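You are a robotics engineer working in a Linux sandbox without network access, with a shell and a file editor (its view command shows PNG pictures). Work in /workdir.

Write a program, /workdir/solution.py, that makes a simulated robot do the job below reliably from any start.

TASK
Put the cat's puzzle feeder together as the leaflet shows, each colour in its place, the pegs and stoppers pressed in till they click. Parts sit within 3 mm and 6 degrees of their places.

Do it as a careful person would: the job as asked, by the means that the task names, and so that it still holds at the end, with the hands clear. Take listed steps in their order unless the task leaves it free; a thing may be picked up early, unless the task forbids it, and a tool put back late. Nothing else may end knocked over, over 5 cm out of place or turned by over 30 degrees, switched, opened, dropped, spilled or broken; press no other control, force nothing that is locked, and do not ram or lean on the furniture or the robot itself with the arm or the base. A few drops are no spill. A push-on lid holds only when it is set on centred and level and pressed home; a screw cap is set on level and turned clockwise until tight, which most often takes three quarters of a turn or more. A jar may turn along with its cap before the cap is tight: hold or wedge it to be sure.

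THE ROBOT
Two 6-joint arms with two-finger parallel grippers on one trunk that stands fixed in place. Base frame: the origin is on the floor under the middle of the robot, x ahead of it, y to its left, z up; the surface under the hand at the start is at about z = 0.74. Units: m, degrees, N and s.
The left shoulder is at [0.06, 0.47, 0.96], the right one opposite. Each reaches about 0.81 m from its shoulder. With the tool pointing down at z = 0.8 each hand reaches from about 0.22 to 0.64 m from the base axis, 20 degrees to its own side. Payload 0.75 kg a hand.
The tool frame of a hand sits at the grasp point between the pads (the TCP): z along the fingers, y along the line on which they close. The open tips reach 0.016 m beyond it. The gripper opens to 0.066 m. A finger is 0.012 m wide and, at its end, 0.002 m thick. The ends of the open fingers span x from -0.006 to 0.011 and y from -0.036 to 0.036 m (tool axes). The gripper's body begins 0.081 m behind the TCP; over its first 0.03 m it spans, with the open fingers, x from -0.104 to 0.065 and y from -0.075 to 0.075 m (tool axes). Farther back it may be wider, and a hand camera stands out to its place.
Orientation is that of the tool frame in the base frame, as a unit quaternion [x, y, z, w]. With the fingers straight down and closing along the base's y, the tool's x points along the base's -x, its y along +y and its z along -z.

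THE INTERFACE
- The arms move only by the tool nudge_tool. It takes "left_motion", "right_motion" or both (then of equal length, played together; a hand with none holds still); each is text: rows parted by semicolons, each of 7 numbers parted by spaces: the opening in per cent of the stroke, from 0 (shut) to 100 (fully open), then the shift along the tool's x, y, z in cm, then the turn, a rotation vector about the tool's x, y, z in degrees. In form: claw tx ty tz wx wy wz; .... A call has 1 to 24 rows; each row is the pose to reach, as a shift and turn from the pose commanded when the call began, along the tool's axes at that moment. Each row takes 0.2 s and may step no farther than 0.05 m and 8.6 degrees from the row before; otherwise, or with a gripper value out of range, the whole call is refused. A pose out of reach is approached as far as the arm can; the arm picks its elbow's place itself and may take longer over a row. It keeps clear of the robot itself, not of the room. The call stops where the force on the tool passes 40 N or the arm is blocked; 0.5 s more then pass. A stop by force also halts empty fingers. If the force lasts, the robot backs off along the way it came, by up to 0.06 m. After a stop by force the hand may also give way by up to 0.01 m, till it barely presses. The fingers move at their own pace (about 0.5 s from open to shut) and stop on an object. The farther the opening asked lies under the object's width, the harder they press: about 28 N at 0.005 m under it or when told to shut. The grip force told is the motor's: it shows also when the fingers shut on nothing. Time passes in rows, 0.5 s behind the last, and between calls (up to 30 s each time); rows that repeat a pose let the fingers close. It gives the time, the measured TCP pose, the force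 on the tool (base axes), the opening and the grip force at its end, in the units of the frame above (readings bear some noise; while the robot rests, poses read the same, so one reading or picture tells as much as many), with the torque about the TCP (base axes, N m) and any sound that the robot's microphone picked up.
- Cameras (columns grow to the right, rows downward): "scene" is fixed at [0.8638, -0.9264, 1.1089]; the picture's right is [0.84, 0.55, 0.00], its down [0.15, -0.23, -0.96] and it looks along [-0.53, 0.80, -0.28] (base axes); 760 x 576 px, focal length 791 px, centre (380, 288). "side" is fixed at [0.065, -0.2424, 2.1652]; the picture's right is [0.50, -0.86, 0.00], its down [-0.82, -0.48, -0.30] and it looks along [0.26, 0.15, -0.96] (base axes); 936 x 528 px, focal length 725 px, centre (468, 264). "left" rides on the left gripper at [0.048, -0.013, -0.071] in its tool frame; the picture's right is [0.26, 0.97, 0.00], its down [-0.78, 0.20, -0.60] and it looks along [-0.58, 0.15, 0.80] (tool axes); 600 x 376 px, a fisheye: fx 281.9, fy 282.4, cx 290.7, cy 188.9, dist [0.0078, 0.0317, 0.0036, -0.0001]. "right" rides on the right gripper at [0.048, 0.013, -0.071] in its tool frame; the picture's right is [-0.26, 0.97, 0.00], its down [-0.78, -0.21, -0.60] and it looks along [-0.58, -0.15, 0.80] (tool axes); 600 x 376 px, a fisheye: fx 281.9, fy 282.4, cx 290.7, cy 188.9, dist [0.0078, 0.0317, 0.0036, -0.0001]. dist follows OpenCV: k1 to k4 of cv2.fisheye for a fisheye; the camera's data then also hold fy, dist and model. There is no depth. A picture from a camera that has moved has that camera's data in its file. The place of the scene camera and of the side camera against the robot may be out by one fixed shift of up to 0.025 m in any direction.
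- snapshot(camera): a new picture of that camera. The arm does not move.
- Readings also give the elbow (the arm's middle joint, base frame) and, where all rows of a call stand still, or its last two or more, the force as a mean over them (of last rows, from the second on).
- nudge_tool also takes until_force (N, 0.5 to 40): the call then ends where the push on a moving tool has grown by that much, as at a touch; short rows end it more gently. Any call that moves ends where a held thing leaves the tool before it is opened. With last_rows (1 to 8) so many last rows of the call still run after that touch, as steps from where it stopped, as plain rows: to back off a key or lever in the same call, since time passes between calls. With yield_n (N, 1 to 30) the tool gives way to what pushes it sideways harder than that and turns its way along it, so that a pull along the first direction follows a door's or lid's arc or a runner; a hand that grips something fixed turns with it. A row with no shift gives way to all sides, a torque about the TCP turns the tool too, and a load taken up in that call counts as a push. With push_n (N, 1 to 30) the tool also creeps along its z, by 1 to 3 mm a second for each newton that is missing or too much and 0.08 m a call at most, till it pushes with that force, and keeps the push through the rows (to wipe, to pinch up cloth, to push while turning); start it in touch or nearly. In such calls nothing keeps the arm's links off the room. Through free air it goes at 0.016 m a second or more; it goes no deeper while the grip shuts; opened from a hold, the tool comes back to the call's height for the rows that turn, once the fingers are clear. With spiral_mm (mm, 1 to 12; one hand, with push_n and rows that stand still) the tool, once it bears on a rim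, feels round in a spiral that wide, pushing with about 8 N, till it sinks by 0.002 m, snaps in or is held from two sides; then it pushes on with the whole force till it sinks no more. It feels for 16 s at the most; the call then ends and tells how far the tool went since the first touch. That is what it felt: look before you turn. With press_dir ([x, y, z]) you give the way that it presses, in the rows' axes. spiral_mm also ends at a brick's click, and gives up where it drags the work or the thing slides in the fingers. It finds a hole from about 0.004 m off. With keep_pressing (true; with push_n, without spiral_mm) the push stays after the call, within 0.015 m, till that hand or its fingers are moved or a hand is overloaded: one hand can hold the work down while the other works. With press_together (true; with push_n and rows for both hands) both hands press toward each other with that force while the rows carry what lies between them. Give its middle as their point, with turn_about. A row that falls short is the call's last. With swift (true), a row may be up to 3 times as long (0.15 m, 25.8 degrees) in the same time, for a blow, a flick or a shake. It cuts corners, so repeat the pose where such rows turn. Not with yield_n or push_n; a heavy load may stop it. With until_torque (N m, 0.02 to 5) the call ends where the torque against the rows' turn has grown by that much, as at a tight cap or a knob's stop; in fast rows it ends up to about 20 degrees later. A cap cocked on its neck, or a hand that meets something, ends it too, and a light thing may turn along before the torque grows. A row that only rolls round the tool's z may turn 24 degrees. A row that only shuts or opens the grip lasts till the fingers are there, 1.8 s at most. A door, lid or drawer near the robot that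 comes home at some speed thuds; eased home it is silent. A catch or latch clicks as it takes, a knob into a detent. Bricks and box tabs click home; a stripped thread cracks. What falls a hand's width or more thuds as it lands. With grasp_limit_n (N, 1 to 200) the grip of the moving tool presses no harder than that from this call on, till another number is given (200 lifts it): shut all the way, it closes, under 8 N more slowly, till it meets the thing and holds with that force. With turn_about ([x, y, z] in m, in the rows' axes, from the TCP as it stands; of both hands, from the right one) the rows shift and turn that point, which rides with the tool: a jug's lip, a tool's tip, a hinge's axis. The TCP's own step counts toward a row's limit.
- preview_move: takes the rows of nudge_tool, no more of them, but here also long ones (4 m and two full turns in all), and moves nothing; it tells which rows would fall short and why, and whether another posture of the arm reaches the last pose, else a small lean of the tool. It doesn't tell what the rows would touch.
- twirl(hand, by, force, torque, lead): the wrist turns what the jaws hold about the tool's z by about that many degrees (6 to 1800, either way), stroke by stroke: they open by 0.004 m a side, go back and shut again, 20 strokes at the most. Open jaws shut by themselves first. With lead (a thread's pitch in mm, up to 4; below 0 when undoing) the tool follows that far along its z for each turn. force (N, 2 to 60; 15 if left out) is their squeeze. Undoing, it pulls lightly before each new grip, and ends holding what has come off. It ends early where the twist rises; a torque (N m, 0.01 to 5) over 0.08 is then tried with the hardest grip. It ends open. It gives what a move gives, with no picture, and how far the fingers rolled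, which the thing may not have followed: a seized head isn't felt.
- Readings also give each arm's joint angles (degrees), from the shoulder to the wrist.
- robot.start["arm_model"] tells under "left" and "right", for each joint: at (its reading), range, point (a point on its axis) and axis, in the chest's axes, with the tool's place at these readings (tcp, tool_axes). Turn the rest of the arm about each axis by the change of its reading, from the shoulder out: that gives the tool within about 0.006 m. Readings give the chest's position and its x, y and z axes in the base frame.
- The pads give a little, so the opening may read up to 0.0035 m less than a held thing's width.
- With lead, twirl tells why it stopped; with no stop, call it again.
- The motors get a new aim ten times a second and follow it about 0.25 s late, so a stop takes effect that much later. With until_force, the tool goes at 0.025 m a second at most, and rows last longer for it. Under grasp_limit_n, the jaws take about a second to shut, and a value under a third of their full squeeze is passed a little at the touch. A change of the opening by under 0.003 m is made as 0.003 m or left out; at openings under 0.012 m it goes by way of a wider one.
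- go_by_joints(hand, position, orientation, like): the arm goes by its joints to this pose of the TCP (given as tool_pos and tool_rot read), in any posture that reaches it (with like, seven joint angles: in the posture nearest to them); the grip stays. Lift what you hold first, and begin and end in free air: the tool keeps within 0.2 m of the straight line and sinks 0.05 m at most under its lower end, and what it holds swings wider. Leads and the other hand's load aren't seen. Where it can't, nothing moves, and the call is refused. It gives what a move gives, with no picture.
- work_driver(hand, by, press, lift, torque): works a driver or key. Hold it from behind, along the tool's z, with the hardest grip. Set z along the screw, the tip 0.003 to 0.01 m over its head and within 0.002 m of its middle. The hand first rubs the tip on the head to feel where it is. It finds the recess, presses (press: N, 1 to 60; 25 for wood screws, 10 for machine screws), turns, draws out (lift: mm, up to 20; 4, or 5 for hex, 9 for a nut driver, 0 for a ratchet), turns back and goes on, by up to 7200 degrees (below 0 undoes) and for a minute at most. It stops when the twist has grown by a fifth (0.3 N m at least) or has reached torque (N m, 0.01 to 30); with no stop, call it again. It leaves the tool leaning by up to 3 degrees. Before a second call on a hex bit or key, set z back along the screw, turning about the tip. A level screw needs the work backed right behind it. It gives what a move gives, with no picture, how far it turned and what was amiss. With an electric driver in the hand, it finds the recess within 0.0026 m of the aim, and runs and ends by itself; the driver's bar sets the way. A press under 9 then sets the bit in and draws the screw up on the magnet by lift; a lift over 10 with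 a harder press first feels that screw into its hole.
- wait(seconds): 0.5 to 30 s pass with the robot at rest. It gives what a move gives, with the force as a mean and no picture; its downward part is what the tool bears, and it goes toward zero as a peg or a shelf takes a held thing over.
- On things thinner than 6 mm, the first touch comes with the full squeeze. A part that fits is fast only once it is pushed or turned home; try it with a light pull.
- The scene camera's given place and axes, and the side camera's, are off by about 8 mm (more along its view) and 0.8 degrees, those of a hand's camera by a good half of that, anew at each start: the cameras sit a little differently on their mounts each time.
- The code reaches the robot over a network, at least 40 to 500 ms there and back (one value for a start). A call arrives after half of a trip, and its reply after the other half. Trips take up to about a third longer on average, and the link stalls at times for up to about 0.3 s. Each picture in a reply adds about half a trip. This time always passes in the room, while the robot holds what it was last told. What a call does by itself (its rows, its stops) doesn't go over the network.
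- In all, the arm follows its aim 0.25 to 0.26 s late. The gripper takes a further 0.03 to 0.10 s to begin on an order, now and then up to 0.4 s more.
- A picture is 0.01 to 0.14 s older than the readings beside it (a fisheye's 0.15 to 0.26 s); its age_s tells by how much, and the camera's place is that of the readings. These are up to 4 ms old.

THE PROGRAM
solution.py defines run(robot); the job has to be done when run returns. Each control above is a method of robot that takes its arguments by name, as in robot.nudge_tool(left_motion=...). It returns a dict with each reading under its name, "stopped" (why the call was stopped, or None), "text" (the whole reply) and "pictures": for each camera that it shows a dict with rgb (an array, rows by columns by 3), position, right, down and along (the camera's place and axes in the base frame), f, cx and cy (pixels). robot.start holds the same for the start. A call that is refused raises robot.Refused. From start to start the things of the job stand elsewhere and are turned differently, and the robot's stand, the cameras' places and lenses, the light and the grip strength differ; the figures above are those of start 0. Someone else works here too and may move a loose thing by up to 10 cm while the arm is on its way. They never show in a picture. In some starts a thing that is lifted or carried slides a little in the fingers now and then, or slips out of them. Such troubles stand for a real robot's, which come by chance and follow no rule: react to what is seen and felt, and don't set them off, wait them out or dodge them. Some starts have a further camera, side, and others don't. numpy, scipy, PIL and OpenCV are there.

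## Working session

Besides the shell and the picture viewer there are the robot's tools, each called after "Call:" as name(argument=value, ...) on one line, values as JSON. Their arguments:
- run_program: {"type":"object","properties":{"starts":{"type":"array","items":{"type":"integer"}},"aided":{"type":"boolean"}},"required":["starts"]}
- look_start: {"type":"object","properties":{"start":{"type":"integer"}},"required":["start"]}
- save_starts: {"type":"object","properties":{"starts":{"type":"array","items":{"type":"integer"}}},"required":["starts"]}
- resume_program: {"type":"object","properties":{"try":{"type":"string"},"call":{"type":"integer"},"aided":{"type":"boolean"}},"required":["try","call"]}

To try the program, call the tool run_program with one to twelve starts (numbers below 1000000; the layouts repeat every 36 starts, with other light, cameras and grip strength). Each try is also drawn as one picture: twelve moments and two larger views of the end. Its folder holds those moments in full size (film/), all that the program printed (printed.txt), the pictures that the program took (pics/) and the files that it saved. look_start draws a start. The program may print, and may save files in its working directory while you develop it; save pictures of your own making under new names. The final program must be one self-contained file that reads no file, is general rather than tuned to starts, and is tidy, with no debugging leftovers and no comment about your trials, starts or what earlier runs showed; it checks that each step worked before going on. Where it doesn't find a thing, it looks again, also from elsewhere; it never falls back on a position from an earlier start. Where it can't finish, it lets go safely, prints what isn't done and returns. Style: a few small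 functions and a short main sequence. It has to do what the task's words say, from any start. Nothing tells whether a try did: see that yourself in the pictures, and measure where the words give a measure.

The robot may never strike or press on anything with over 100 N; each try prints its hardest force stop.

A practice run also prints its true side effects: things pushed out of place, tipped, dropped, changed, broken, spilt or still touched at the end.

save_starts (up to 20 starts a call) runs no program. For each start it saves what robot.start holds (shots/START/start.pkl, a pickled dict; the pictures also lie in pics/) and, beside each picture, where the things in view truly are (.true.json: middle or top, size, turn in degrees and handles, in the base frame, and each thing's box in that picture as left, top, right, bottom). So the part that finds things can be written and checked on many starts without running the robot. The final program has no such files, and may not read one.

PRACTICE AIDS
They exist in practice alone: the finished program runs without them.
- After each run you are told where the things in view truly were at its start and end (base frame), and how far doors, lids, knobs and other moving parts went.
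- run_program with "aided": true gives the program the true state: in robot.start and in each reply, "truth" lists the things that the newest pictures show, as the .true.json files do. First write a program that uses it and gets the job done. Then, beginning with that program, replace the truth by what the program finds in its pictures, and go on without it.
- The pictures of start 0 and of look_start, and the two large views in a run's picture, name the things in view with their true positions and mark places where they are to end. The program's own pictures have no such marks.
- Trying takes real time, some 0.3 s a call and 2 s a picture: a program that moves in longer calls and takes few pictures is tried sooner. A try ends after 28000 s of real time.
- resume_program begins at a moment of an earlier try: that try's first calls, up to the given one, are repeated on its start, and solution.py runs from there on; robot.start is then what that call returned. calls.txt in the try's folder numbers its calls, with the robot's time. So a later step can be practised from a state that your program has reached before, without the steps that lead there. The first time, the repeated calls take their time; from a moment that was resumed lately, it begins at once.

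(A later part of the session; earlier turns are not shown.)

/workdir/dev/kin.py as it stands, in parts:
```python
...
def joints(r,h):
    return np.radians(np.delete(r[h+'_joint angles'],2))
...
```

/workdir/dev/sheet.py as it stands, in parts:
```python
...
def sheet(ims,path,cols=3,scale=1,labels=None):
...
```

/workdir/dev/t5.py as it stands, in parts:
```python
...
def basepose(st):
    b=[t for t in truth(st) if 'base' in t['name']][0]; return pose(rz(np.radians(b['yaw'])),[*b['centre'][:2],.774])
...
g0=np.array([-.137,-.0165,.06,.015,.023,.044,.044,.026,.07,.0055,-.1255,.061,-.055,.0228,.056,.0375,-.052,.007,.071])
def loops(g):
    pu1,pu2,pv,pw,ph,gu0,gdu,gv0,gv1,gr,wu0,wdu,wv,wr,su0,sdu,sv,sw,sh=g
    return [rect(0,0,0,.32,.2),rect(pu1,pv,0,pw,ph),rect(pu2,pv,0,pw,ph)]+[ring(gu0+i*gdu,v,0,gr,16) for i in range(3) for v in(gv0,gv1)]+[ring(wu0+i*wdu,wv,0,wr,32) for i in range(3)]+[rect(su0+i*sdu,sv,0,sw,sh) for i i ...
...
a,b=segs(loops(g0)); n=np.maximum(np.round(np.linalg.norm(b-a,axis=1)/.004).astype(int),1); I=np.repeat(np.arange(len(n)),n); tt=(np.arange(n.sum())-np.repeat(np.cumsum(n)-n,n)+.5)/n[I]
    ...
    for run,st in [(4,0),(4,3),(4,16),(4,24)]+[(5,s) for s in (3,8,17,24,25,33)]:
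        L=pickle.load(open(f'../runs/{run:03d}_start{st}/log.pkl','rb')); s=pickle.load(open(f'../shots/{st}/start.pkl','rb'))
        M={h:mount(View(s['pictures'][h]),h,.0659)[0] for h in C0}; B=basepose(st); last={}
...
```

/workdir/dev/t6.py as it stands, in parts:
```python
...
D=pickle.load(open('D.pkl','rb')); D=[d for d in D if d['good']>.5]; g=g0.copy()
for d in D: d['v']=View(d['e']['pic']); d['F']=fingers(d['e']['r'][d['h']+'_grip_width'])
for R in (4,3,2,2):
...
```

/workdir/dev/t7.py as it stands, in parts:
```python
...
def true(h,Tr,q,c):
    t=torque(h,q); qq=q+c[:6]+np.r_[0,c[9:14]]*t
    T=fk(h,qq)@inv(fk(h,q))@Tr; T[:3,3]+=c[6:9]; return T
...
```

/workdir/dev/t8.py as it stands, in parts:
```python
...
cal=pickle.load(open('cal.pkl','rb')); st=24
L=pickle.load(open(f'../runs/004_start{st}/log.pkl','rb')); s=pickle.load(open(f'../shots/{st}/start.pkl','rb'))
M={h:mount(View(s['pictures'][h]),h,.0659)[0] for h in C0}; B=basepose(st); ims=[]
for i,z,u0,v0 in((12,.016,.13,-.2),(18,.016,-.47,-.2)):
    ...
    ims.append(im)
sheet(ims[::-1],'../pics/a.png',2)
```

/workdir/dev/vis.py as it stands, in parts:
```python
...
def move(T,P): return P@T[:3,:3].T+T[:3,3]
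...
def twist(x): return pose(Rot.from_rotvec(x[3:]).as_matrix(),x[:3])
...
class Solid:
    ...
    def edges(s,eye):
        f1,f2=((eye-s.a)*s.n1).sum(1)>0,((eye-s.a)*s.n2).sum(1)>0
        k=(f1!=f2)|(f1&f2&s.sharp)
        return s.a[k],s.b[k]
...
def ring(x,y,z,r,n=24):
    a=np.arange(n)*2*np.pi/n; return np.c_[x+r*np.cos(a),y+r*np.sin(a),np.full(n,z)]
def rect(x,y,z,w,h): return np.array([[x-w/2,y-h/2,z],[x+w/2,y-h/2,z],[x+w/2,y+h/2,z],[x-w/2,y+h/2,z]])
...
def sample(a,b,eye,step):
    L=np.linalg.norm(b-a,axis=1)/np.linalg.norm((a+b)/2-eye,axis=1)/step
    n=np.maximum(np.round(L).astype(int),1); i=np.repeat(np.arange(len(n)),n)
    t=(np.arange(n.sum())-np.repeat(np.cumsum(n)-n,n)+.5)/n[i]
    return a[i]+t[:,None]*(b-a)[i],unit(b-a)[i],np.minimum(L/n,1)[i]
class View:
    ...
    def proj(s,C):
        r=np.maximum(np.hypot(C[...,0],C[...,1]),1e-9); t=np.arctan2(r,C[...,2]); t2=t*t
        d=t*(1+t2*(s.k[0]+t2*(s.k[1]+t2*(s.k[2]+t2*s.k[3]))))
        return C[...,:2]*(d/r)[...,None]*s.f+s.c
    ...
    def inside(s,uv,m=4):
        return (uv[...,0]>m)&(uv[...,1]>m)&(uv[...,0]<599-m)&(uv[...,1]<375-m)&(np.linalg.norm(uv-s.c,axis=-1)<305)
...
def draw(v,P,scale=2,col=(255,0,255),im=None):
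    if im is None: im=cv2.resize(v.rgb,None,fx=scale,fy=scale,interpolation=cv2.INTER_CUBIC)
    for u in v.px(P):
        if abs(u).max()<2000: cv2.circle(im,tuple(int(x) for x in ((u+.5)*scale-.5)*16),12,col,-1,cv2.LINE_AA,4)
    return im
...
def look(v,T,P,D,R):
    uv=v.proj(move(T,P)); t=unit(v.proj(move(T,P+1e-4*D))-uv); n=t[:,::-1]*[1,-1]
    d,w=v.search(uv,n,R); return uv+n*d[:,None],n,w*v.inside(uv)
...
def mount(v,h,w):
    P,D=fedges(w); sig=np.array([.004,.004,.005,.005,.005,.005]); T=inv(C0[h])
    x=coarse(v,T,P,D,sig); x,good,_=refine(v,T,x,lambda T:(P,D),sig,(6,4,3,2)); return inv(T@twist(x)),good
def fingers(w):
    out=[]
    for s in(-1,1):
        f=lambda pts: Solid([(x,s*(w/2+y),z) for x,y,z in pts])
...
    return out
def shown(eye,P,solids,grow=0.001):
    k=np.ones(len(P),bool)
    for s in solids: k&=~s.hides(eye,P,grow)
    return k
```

View /workdir/pics/a.png

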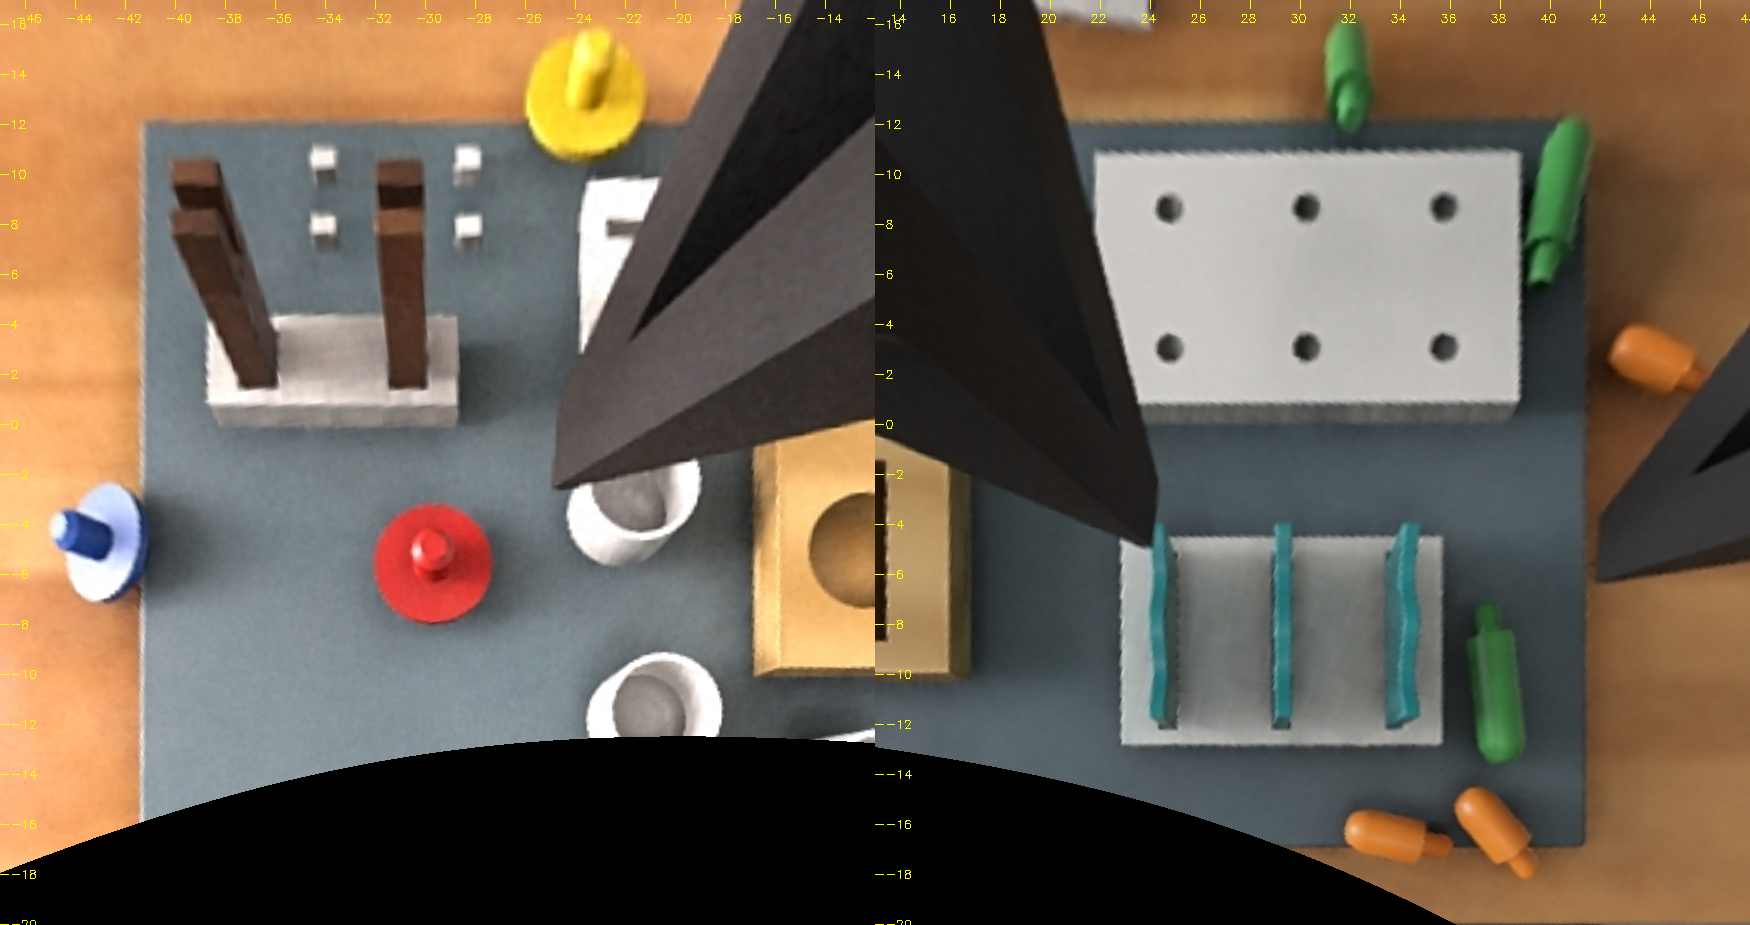

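```bash
cd /workdir/dev; cat > ba.py <<'E'
from t7 import *
from scipy.spatial import cKDTree
def placed(s,T): return Solid(move(T,s.pts))
def contour(solids,loops,eye,step=.012,block=(),self_hide=True):
    E=[s.edges(eye) for s in solids]+[(l,np.roll(l,-1,0)) for l in loops]
    P,D,W=sample(np.vstack([e[0] for e in E]),np.vstack([e[1] for e in E]),eye,step)
    k=shown(eye,P,solids,-.0002)&shown(eye,P,block,.001) if self_hide else np.ones(len(P),bool)
    return P[k],D[k]
def adjust(build,g0,views,sigx,Rs=(8,5,4,3,2,2),sg=.003,block=lambda d:[]):
    "views: dicts with v, T (model->camera), F (blocking solids in camera frame), key (shared pose group or None)"
    names=list(g0); g=np.array(list(g0.values()),float)
    for R in Rs:
        mods=[build(**dict(zip(names,g+1e-4*e))) for e in np.vstack([np.zeros(len(g)),np.eye(len(g))])]
        keys=sorted({d['key'] for d in views}); N=len(g)+6*len(keys); H=np.zeros((N,N)); b=np.zeros(N); H[range(len(g)),range(len(g))]=1/sg**2
        for d in views:
            v,T=d['v'],d['T']; eye=inv(T)[:3,3]; P,D=contour(*mods[0],eye); k=v.inside(v.proj(move(T,P)))&shown(np.zeros(3),move(T,P),d['F']); P,D=P[k],D[k]; d['P']=P
            if len(P)<5: continue
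            q,n,wt=look(v,T,P,D,R); f=lambda T,P:((v.proj(move(T,P))-q)*n).sum(1); r=f(T,P); J=[]; base=None
            for m in mods:
                Q,E=contour(*m,eye,.004,self_hide=False); j=cKDTree(np.c_[Q,abs(E)*.01]).query(np.c_[P,abs(D)*.01])[1]; Q,E=Q[j],E[j]
                rr=f(T,Q+E*((P-Q)*E).sum(1)[:,None])
                if base is None: base=rr
                else: J.append(np.clip((rr-base)/1e-4,-8000,8000))
            J+=[(f(T@twist(1e-6*e),P)-r)/1e-6 for e in np.eye(6)]; J=np.array(J).T; w=wt/(1+(r/(R/4))**2)
            ix=np.r_[0:len(g),len(g)+6*keys.index(d['key'])+np.arange(6)]; H[np.ix_(ix,ix)]+=J.T@(J*w[:,None]); b[ix]-=J.T@(r*w); d['good']=np.mean((abs(r)<1)*(wt>.15))
        H[range(len(g),N),range(len(g),N)]+=np.tile(1/np.array(sigx)**2,len(keys))
        x=np.linalg.solve(H,b); g+=x[:len(g)]
        for d in views: i=len(g)+6*keys.index(d['key']); d['T']=d['T']@twist(x[i:i+6])
    print({k:round(float(a)*1000,2) for k,a in zip(names,g)}); print('sd',np.round(np.sqrt(np.diag(np.linalg.inv(H))[:len(g)])*1e3,2)); print('good',[round(float(d.get('good',0)),2) for d in views])
    return dict(zip(names,g))
def show(views,path='../pics/a.png',crop=None,scale=1.5,cols=2):
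    ims=[]
    for d in views:
        v=d['v']; T0=v.T; v.T=inv(d['T']); im=draw(v,d['P'],scale)
        if crop:
            c=(v.px(d['P']).mean(0)*scale).astype(int); im=np.pad(im,((crop,crop),(crop,crop),(0,0)))[c[1]:c[1]+2*crop,c[0]:c[0]+2*crop]
        ims.append(im); v.T=T0
    sheet(ims,path,cols)
_L={}
def getview(run,st,i):
    if (run,st) not in _L: _L[run,st]=pickle.load(open(f'../runs/{run:03d}_start{st}/log.pkl','rb')),pickle.load(open(f'../shots/{st}/start.pkl','rb')),{}
    L,s,M=_L[run,st]; e=L[i]; h=e['h']; v=View(e['pic']); cal=pickle.load(open('cal.pkl','rb'))
    if h not in M: M[h]=mount(View(s['pictures'][h]),h,.0659)[0]
    v.T=true(h,v.T@inv(C0[h]),joints(e['r'],h),cal[st,h])@M[h]
    return dict(v=v,T=inv(v.T)@basepose(st),F=[placed(f,inv(M[h])) for f in fingers(e['r'][h+'_grip_width'])],key=(st,i))
G=np.array([-.135,-.015,.06,.0144,.0223,.045,.044,.024,.07,.0051,-.125,.061,-.054,.0227,.056,.038,-.052,.0067,.0707])
E
cat > t9.py <<'E'
from ba import *
def build(mu0,mu1,mv0,mv1,pu0,pu1,pv0,pv1,ph,hu,hdu,hv0,hv1,hr,fu0,fu1,fv0,fv1,fh,ou0,ou1,ov0,ov1,oh,su0,su1,sv0,sv1,sh,shv0,shv1,shw,shh,cu0,cu1,cv0,cv1,cs,ch):
    z=-.022
    S=[box(-.16,.16,-.1,.1,z,0),box(mu0,mu1,mv0,mv1,z-.012,z),box(pu0,pu1,pv0,pv1,z,z+ph),box(fu0,fu1,fv0,fv1,z,z+fh),box(ou0,ou1,ov0,ov1,z,z+oh),box(su0,su1,sv0,sv1,z,z+sh)]
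    S+=[box(u-cs,u+cs,v-cs,v+cs,z,z+ch) for u in(cu0,cu1) for v in(cv0,cv1)]+[box(u-.007,u+.007,.014,.036,z,z+.085) for u in(-.365,-.305)]+[box(u-.003,u+.003,-.12,-.05,z,z+.03) for u in(.244,.29,.336)]
    return S,loops(G)[1:]+[ring(hu+i*hdu,v,z+ph,hr) for i in range(3) for v in(hv0,hv1)]+[rect((su0+su1)/2,v,z+sh,shw,shh) for v in(shv0,shv1)]
g=dict(mu0=-.42,mu1=.42,mv0=-.175,mv1=.13,pu0=.217,pu1=.387,pv0=.009,pv1=.109,ph=.016,hu=.247,hdu=.055,hv0=.031,hv1=.087,hr=.0055,fu0=.227,fu1=.355,fv0=-.128,fv1=-.043,fh=.014,ou0=-.386,ou1=-.285,ov0=.007,ov1=.043,oh=.017,su0=-.235,su1=-.205,sv0=0,sv1=.1,sh=.016,shv0=.02,shv1=.08,shw=.016,shh=.009,cu0=-.34,cu1=-.28,cv0=.085,cv1=.115,cs=.004,ch=.009)
V=[getview(4,st,i) for st in(24,3) for i in(1,6,7,12,13,14,15,18,19,20,21,22,23,29)]
g=adjust(build,g,V,[.002]*3+[.004]*3,Rs=(10,8,6,4,3,2,2),sg=.005)
show([V[i] for i in(4,9,10,22)],scale=1.4)
E
time python3 t9.py
```

```text
{'mu0': -418.29, 'mu1': 419.26, 'mv0': -169.43, 'mv1': 137.88, 'pu0': 215.15, 'pu1': 385.73, 'pv0': 9.96, 'pv1': 110.21, 'ph': 13.94, 'hu': 245.36, 'hdu': 55.11, 'hv0': 32.06, 'hv1': 88.01, 'hr': 5.49, 'fu0': 225.37, 'fu1': 355.44, 'fv0': -127.09, 'fv1': -43.12, 'fh': 11.89, 'ou0': -385.65, 'ou1': -285.32, 'ov0': 7.18, 'ov1': 43.24, 'oh': 15.78, 'su0': -232.43, 'su1': -204.16, 'sv0': 2.39, 'sv1': 98.34, 'sh': 15.31, 'shv0': 22.42, 'shv1': 78.33, 'shw': 14.02, 'shh': 7.63, 'cu0': -340.96, 'cu1': -280.67, 'cv0': 87.19, 'cv1': 115.23, 'cs': 4.68, 'ch': 8.12}
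sd [0.16 0.16 0.08 0.13 0.08 0.15 0.08 0.15 0.09 0.1  0.07 0.1  0.15 0.03 0.08 0.11 0.06 0.09 0.13 0.18 0.09 0.09 0.14 0.13 0.07 0.08 0.13 0.2  0.15 0.12 0.17 0.2  0.14 0.16 0.12 0.22 0.3  0.07 0.23]
good [0.85, 0.83, 0.8, 0.89, 0.68, 0.97, 0.96, 0.86, 0.89, 0.82, 0.71, 0.86, 0.65, 0.92, 0.84, 0.8, 0.77, 0.79, 0.81, 0.98, 1.0, 0.85, 0.84, 0.77, 0.79, 0.79, 0.79, 0.94]
real	0m25.009s
user	0m44.922s
sys	0m0.144s
```

View /workdir/pics/a.png

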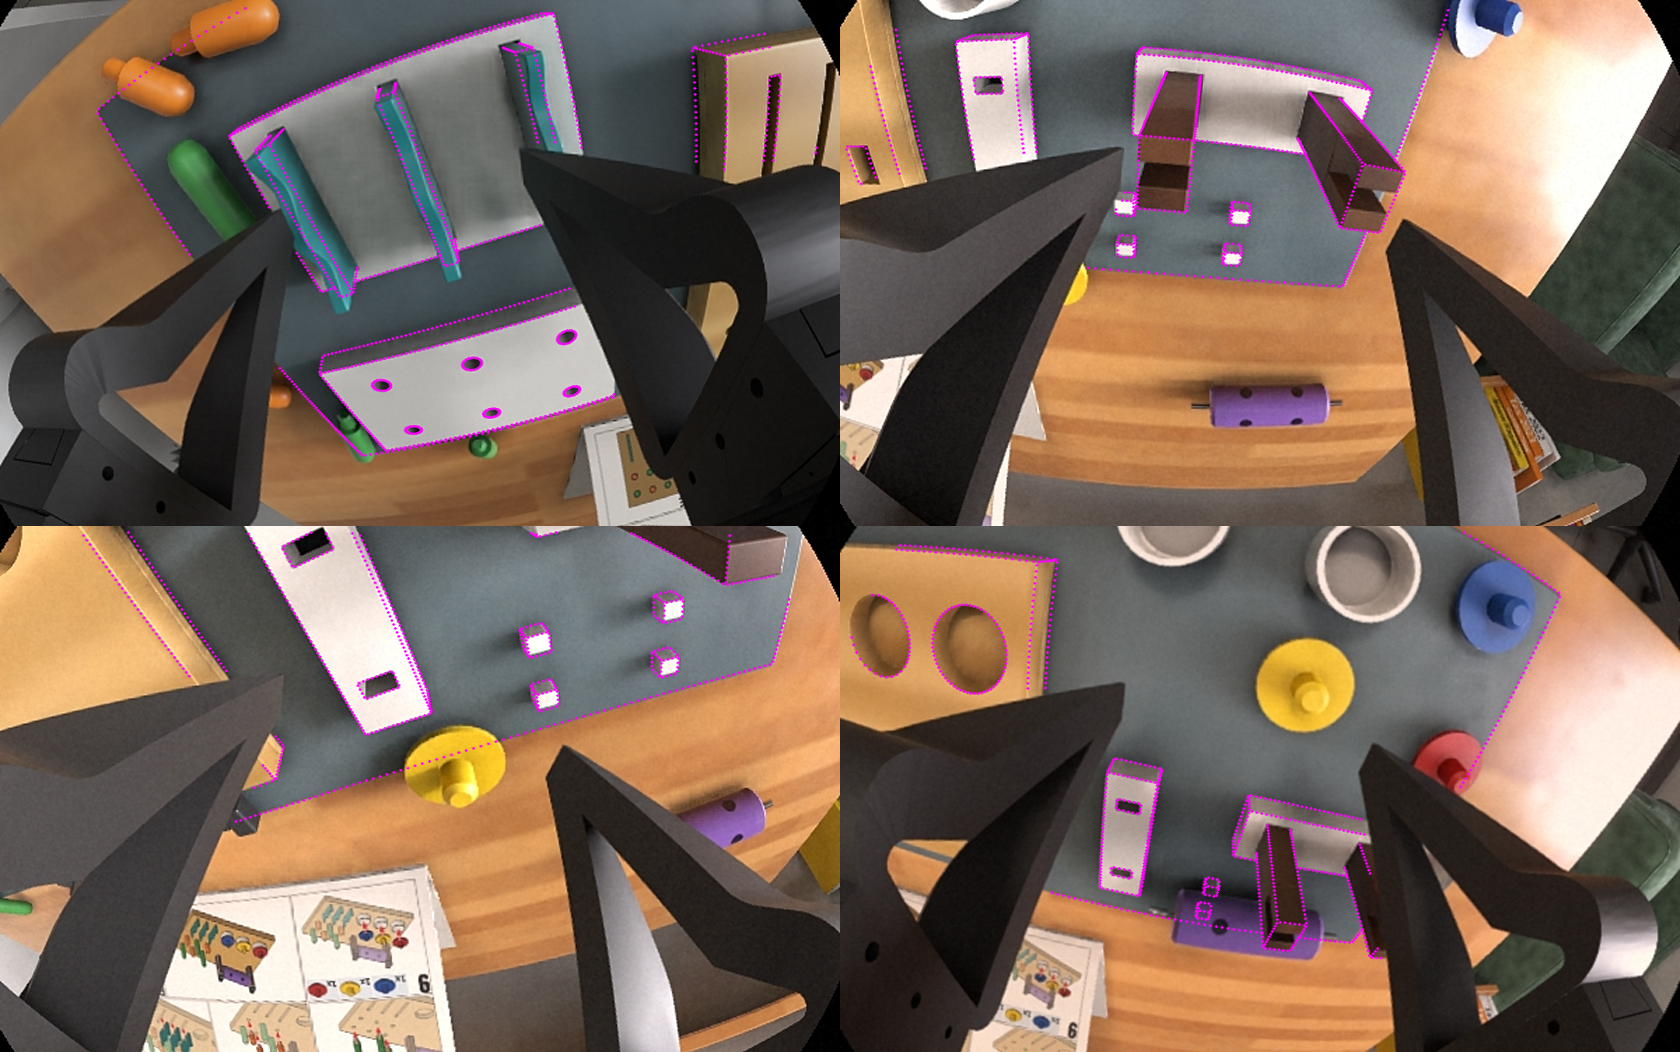

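```bash
cd /workdir; ls; ls dev; wc -l dev/*.py
```

```text
dev
mont.py
pics
runs
shots
solution.py
start0
D.pkl
D2.pkl
__pycache__
ba.py
cal.pkl
kin.py
sheet.py
t1.py
t2.py
t3.py
t4.py
t5.py
t6.py
t7.py
t8.py
t9.py
vis.py
   46 dev/ba.py
   42 dev/kin.py
    9 dev/sheet.py
   23 dev/t1.py
   66 dev/t2.py
   10 dev/t3.py
   10 dev/t4.py
   43 dev/t5.py
   24 dev/t6.py
   26 dev/t7.py
   12 dev/t8.py
   10 dev/t9.py
  120 dev/vis.py
  441 total
```

```bash
cd /workdir; cat dev/kin.py; cat dev/vis.py
```

```text
import numpy as np
from scipy.spatial.transform import Rotation as Rot
def rx(a): c,s=np.cos(a),np.sin(a); return np.array([[1,0,0],[0,c,-s],[0,s,c]])
def ry(a): c,s=np.cos(a),np.sin(a); return np.array([[c,0,s],[0,1,0],[-s,0,c]])
def rz(a): c,s=np.cos(a),np.sin(a); return np.array([[c,-s,0],[s,c,0],[0,0,1]])
SH={'left':np.array([0.06,0.47,0.96]),'right':np.array([0.06,-0.47,0.96])}
def pose(R,p):
    T=np.eye(4);T[:3,:3]=R;T[:3,3]=p;return T
def fk(hand,q):
    s=-1 if hand=='left' else 1
    R=rz(s*q[0]); R1=R@ry(q[1]); e=SH[hand]+R1@[0.06,0,0.3]
    R2=R1@ry(q[2]); w=e+R2@[0,0,0.3]
    R3=R2@rz(s*q[3])@ry(q[4])@rz(s*q[5])
    return pose(R3,w+R3@[0,0,0.1997])
def ik(hand,T,flip=False):
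    s=-1 if hand=='left' else 1
    w=T[:3,3]-0.1997*T[:3,2]-SH[hand]
    q0=np.arctan2(w[1],w[0]); r=np.hypot(w[0],w[1]); d=np.hypot(r,w[2]); L=np.hypot(.06,.3)
    c=(d*d-L*L-.09)/(2*L*.3)
    if abs(c)>1: return None
    b=np.arccos(c); off=np.arctan2(.06,.3)
    q1=np.arctan2(r,w[2])-np.arctan2(.3*np.sin(b),L+.3*np.cos(b))-off; q2=b+off
    M=(rz(q0)@ry(q1+q2)).T@T[:3,:3]
    q4=np.arccos(np.clip(M[2,2],-1,1)); q3=np.arctan2(M[1,2],M[0,2]); q5=np.arctan2(M[2,1],-M[2,0])
    return np.array([s*q0,q1,q2,s*q3,q4,s*q5])
def reading(r,h):
    return pose(Rot.from_quat(r[h+'_tool_rot']).as_matrix(),r[h+'_tool_pos'])
def joints(r,h):
    return np.radians(np.delete(r[h+'_joint angles'],2))
def aim(az,tilt,roll=0):
    "tool pointing down, leaning by tilt toward azimuth az; roll 0: camera on the near side"
    az,tilt,roll=np.radians([az,tilt,roll])
    return rz(az)@ry(np.pi-tilt)@rz(roll)
if __name__=='__main__':
    import pickle
    for i in range(4):
        s=pickle.load(open(f'../shots/{i}/start.pkl','rb'))
        for h in SH:
            q=np.radians(np.delete(s['arm_model'][h]['at'],2)); T=reading(s,h); F=fk(h,q)
            print(h,np.round((F-T)[:3,3]*1000,2),np.round(np.degrees(Rot.from_matrix(F[:3,:3]@T[:3,:3].T).as_rotvec()),2),np.round(np.degrees(ik(h,T)-q),2))
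            p=s['pictures'][h]; C=pose(np.array([p['right'],p['down'],p['along']]).T,p['position'])
            if i<2: print(np.round(np.linalg.inv(F)@C,4)[:3].tolist())
import numpy as np, cv2
from scipy.spatial import ConvexHull
from kin import *
def move(T,P): return P@T[:3,:3].T+T[:3,3]
def inv(T): return pose(T[:3,:3].T,-T[:3,:3].T@T[:3,3])
def twist(x): return pose(Rot.from_rotvec(x[3:]).as_matrix(),x[:3])
def untwist(T): return np.r_[T[:3,3],Rot.from_matrix(T[:3,:3]).as_rotvec()]
def unit(v): return v/np.maximum(np.linalg.norm(v,axis=-1,keepdims=True),1e-12)
class Solid:
    def __init__(s,pts):
        pts=np.asarray(pts,float); hull=ConvexHull(pts); s.pts=pts[hull.vertices]
        s.planes=np.unique(hull.equations.round(6),axis=0)
        a,b,n1,n2=[],[],[],[]
        for i,(tri,nb) in enumerate(zip(hull.simplices,hull.neighbors)):
            for k,j in enumerate(nb):
                if i<j and hull.equations[i,:3]@hull.equations[j,:3]<0.99999:
                    a.append(pts[tri[k-1]]);b.append(pts[tri[k-2]]);n1.append(hull.equations[i,:3]);n2.append(hull.equations[j,:3])
        s.a,s.b,s.n1,s.n2=map(np.array,(a,b,n1,n2)); s.sharp=(s.n1*s.n2).sum(1)<0.6
    def edges(s,eye):
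        f1,f2=((eye-s.a)*s.n1).sum(1)>0,((eye-s.a)*s.n2).sum(1)>0
        k=(f1!=f2)|(f1&f2&s.sharp)
        return s.a[k],s.b[k]
    def hides(s,eye,P,grow=0.0):
        d0=s.planes[:,:3]@eye+s.planes[:,3]-grow; d1=P@s.planes[:,:3].T+s.planes[:,3]-grow
        with np.errstate(all='ignore'): t=d0/(d0-d1)
        lo=np.where(d0>d1,t,-1).max(1); hi=np.where(d0<d1,t,2).min(1)
        return np.maximum(lo,0)<np.minimum(hi,1)
def box(x0,x1,y0,y1,z0,z1): return Solid([(x,y,z) for x in(x0,x1) for y in(y0,y1) for z in(z0,z1)])
def ring(x,y,z,r,n=24):
    a=np.arange(n)*2*np.pi/n; return np.c_[x+r*np.cos(a),y+r*np.sin(a),np.full(n,z)]
def rect(x,y,z,w,h): return np.array([[x-w/2,y-h/2,z],[x+w/2,y-h/2,z],[x+w/2,y+h/2,z],[x-w/2,y+h/2,z]])
def lathe(*prof,n=24): return Solid(np.vstack([ring(0,0,z,r,n) for r,z in prof]))
def sample(a,b,eye,step):
    L=np.linalg.norm(b-a,axis=1)/np.linalg.norm((a+b)/2-eye,axis=1)/step
    n=np.maximum(np.round(L).astype(int),1); i=np.repeat(np.arange(len(n)),n)
    t=(np.arange(n.sum())-np.repeat(np.cumsum(n)-n,n)+.5)/n[i]
    return a[i]+t[:,None]*(b-a)[i],unit(b-a)[i],np.minimum(L/n,1)[i]
class View:
    def __init__(s,pic):
        s.rgb=pic['rgb']; s.f=np.array([pic['f'],pic['fy']]); s.c=np.array([pic['cx'],pic['cy']]); s.k=np.array(pic['dist'])
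        s.T=pose(Rot.from_matrix(np.array([pic['right'],pic['down'],pic['along']]).T).as_matrix(),pic['position'])
        s.img=cv2.GaussianBlur(np.sqrt(s.rgb.astype('f4')+8)*20,(0,0),0.7)
    def proj(s,C):
        r=np.maximum(np.hypot(C[...,0],C[...,1]),1e-9); t=np.arctan2(r,C[...,2]); t2=t*t
        d=t*(1+t2*(s.k[0]+t2*(s.k[1]+t2*(s.k[2]+t2*s.k[3]))))
        return C[...,:2]*(d/r)[...,None]*s.f+s.c
    def ray(s,uv):
        m=(np.asarray(uv,float)-s.c)/s.f; d=np.maximum(np.linalg.norm(m,axis=-1),1e-9); t=d.copy()
        for _ in range(12):
            t2=t*t; t=d/(1+t2*(s.k[0]+t2*(s.k[1]+t2*(s.k[2]+t2*s.k[3]))))
        return np.concatenate([m*(np.sin(t)/d)[...,None],np.cos(t)[...,None]],-1)
    def px(s,P): return s.proj(move(inv(s.T),P))
    def inside(s,uv,m=4):
        return (uv[...,0]>m)&(uv[...,1]>m)&(uv[...,0]<599-m)&(uv[...,1]<375-m)&(np.linalg.norm(uv-s.c,axis=-1)<305)
    def at(s,uv,img=None):
        uv=uv.astype('f4'); return cv2.remap(s.img if img is None else img,uv[...,0],uv[...,1],cv2.INTER_LINEAR,borderMode=cv2.BORDER_REPLICATE)
    def profile(s,uv,n,R):
        d=np.arange(-R-1,R+1.01,.5); t=n[:,::-1]*[1,-1]
        v=sum(s.at(uv[:,None]+d[:,None]*n[:,None]+k*t[:,None]) for k in(-1.2,0,1.2))/3
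        return d[1:-1],v[:,2:]-v[:,:-2]
    def search(s,uv,n,R):
        d,g=s.profile(uv,n,R); g=np.linalg.norm(g,axis=2)
        pk=(g[:,1:-1]>=g[:,2:])&(g[:,1:-1]>g[:,:-2]); sat=g/(g+12)
        i=np.argmax(pk*sat[:,1:-1]**2*np.exp(-.5*(d[1:-1]/(.7*R))**2),1)+1; j=np.arange(len(i))
        a,b,c=g[j,i-1],g[j,i],g[j,i+1]
        return d[i]+np.clip(.25*(c-a)/np.maximum(2*b-a-c,1e-6),-.5,.5),sat[j,i]**2*pk[j,i-1]
    def flat(s,z,x0,x1,y0,y1,res,F=np.eye(4)):
        X,Y=np.meshgrid(np.arange(x0,x1,res),np.arange(y1,y0,-res))
        uv=s.px(move(F,np.stack([X,Y,np.full_like(X,z)],-1)))
        return s.at(uv,s.rgb)*s.inside(uv,0)[...,None]
def draw(v,P,scale=2,col=(255,0,255),im=None):
    if im is None: im=cv2.resize(v.rgb,None,fx=scale,fy=scale,interpolation=cv2.INTER_CUBIC)
    for u in v.px(P):
        if abs(u).max()<2000: cv2.circle(im,tuple(int(x) for x in ((u+.5)*scale-.5)*16),12,col,-1,cv2.LINE_AA,4)
    return im
C0={'left':pose(Rot.from_quat([0.24892,0.19166,-0.57908,-0.75231]).as_matrix(),[.048,-.013,-.071]),'right':pose(Rot.from_quat([0.19166,0.24892,-0.75231,-0.57908]).as_matrix(),[.048,.013,-.071])}
def fedges(w):
    P=[];D=[]
    for s in(-1,1):
        y=s*w/2
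        for a,b,n in [((-.0013,y,.0155),(.0084,y,.0155),4),((-.0013,y,.0155),(-.025,y+s*.0065,-.05),30),((.0084,y+s*.0023,.0155),(.0165,y+s*.02,-.025),22)]:
            a,b=np.array(a),np.array(b); t=(np.arange(n)+.7)/(n+.4); P.append(a+t[:,None]*(b-a)); D.append(np.tile(unit(b-a),(n,1)))
    return np.vstack(P),np.vstack(D)
def look(v,T,P,D,R):
    uv=v.proj(move(T,P)); t=unit(v.proj(move(T,P+1e-4*D))-uv); n=t[:,::-1]*[1,-1]
    d,w=v.search(uv,n,R); return uv+n*d[:,None],n,w*v.inside(uv)
def strength(v,blur):
    gx=cv2.Sobel(v.img,-1,1,0)/4; gy=cv2.Sobel(v.img,-1,0,1)/4; m2=(gx**2+gy**2).sum(2); k=1/(np.sqrt(m2)+15)**2
    return cv2.GaussianBlur(np.dstack([(gx*gx).sum(2)*k,2*(gx*gy).sum(2)*k,(gy*gy).sum(2)*k]),(0,0),blur)*(1+blur)/2
def coarse(v,T,P,D,sig,steps=((1,4),(.5,2.5),(.25,1.5),(.1,1)),n=1500,rng=np.random.default_rng(0)):
    "T: points to camera; twist applied in the points' frame"
    uv=v.proj(move(T,P)); t=unit(v.proj(move(T,P+1e-4*D))-uv); q=np.c_[t[:,1]**2,-t[:,0]*t[:,1],t[:,0]**2]-.25*np.array([1,0,1]); best=np.zeros((1,6))
    for sc,blur in steps:
        S=strength(v,blur); c=best[rng.integers(len(best),size=n)]+sc*rng.normal(size=(n,6))*sig; c[:len(best)]=best
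        U=v.proj(move(T,P+c[:,None,:3]+np.cross(c[:,None,3:],P)))
        score=((v.at(U,S)*q).sum(2)*v.inside(U)).mean(1)-.001*((c/sig)**2).sum(1); best=c[np.argsort(-score)[:8]]
    return best[0]
def refine(v,T,x,pts,sig,Rs=(5,3,2,2)):
    for R in Rs:
        P,D=pts(T@twist(x)); q,n,wt=look(v,T@twist(x),P,D,R)
        f=lambda x:((v.proj(move(T@twist(x),P))-q)*n).sum(1)
        for it in range(3):
            r=f(x); J=np.array([(f(x+1e-6*e)-r)/1e-6 for e in np.eye(6)]).T; w=wt/(1+(r/(R/4))**2)
            H=J.T@(J*w[:,None])+np.diag(1/sig**2); x=x-np.linalg.solve(H,J.T@(r*w)+x/sig**2)
    return x,np.mean((abs(r)<1)*(wt>.15)),H
def mount(v,h,w):
    P,D=fedges(w); sig=np.array([.004,.004,.005,.005,.005,.005]); T=inv(C0[h])
    x=coarse(v,T,P,D,sig); x,good,_=refine(v,T,x,lambda T:(P,D),sig,(6,4,3,2)); return inv(T@twist(x)),good
def fingers(w):
    out=[]
    for s in(-1,1):
        f=lambda pts: Solid([(x,s*(w/2+y),z) for x,y,z in pts])
        out.append(f([(-.0013,0,.0155),(.0084,0,.0155),(-.0013,.0023,.0155),(.0084,.0023,.0155),(-.027,.007,-.056),(-.027,.02,-.056),(.0195,.0055,-.04),(.0205,.0285,-.044),(0,.03,-.06)]))
        out.append(f([(.0205+.0095*np.cos(a),y,-.054+.0095*np.sin(a)) for a in np.arange(12)*np.pi/6 for y in(.006,.029)]))
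        out.append(f([(x,y,z) for x in(-.027,.022) for y in(.006,.030) for z in(-.06,-.085)]))
    return out
def shown(eye,P,solids,grow=0.001):
    k=np.ones(len(P),bool)
    for s in solids: k&=~s.hides(eye,P,grow)
    return k
```

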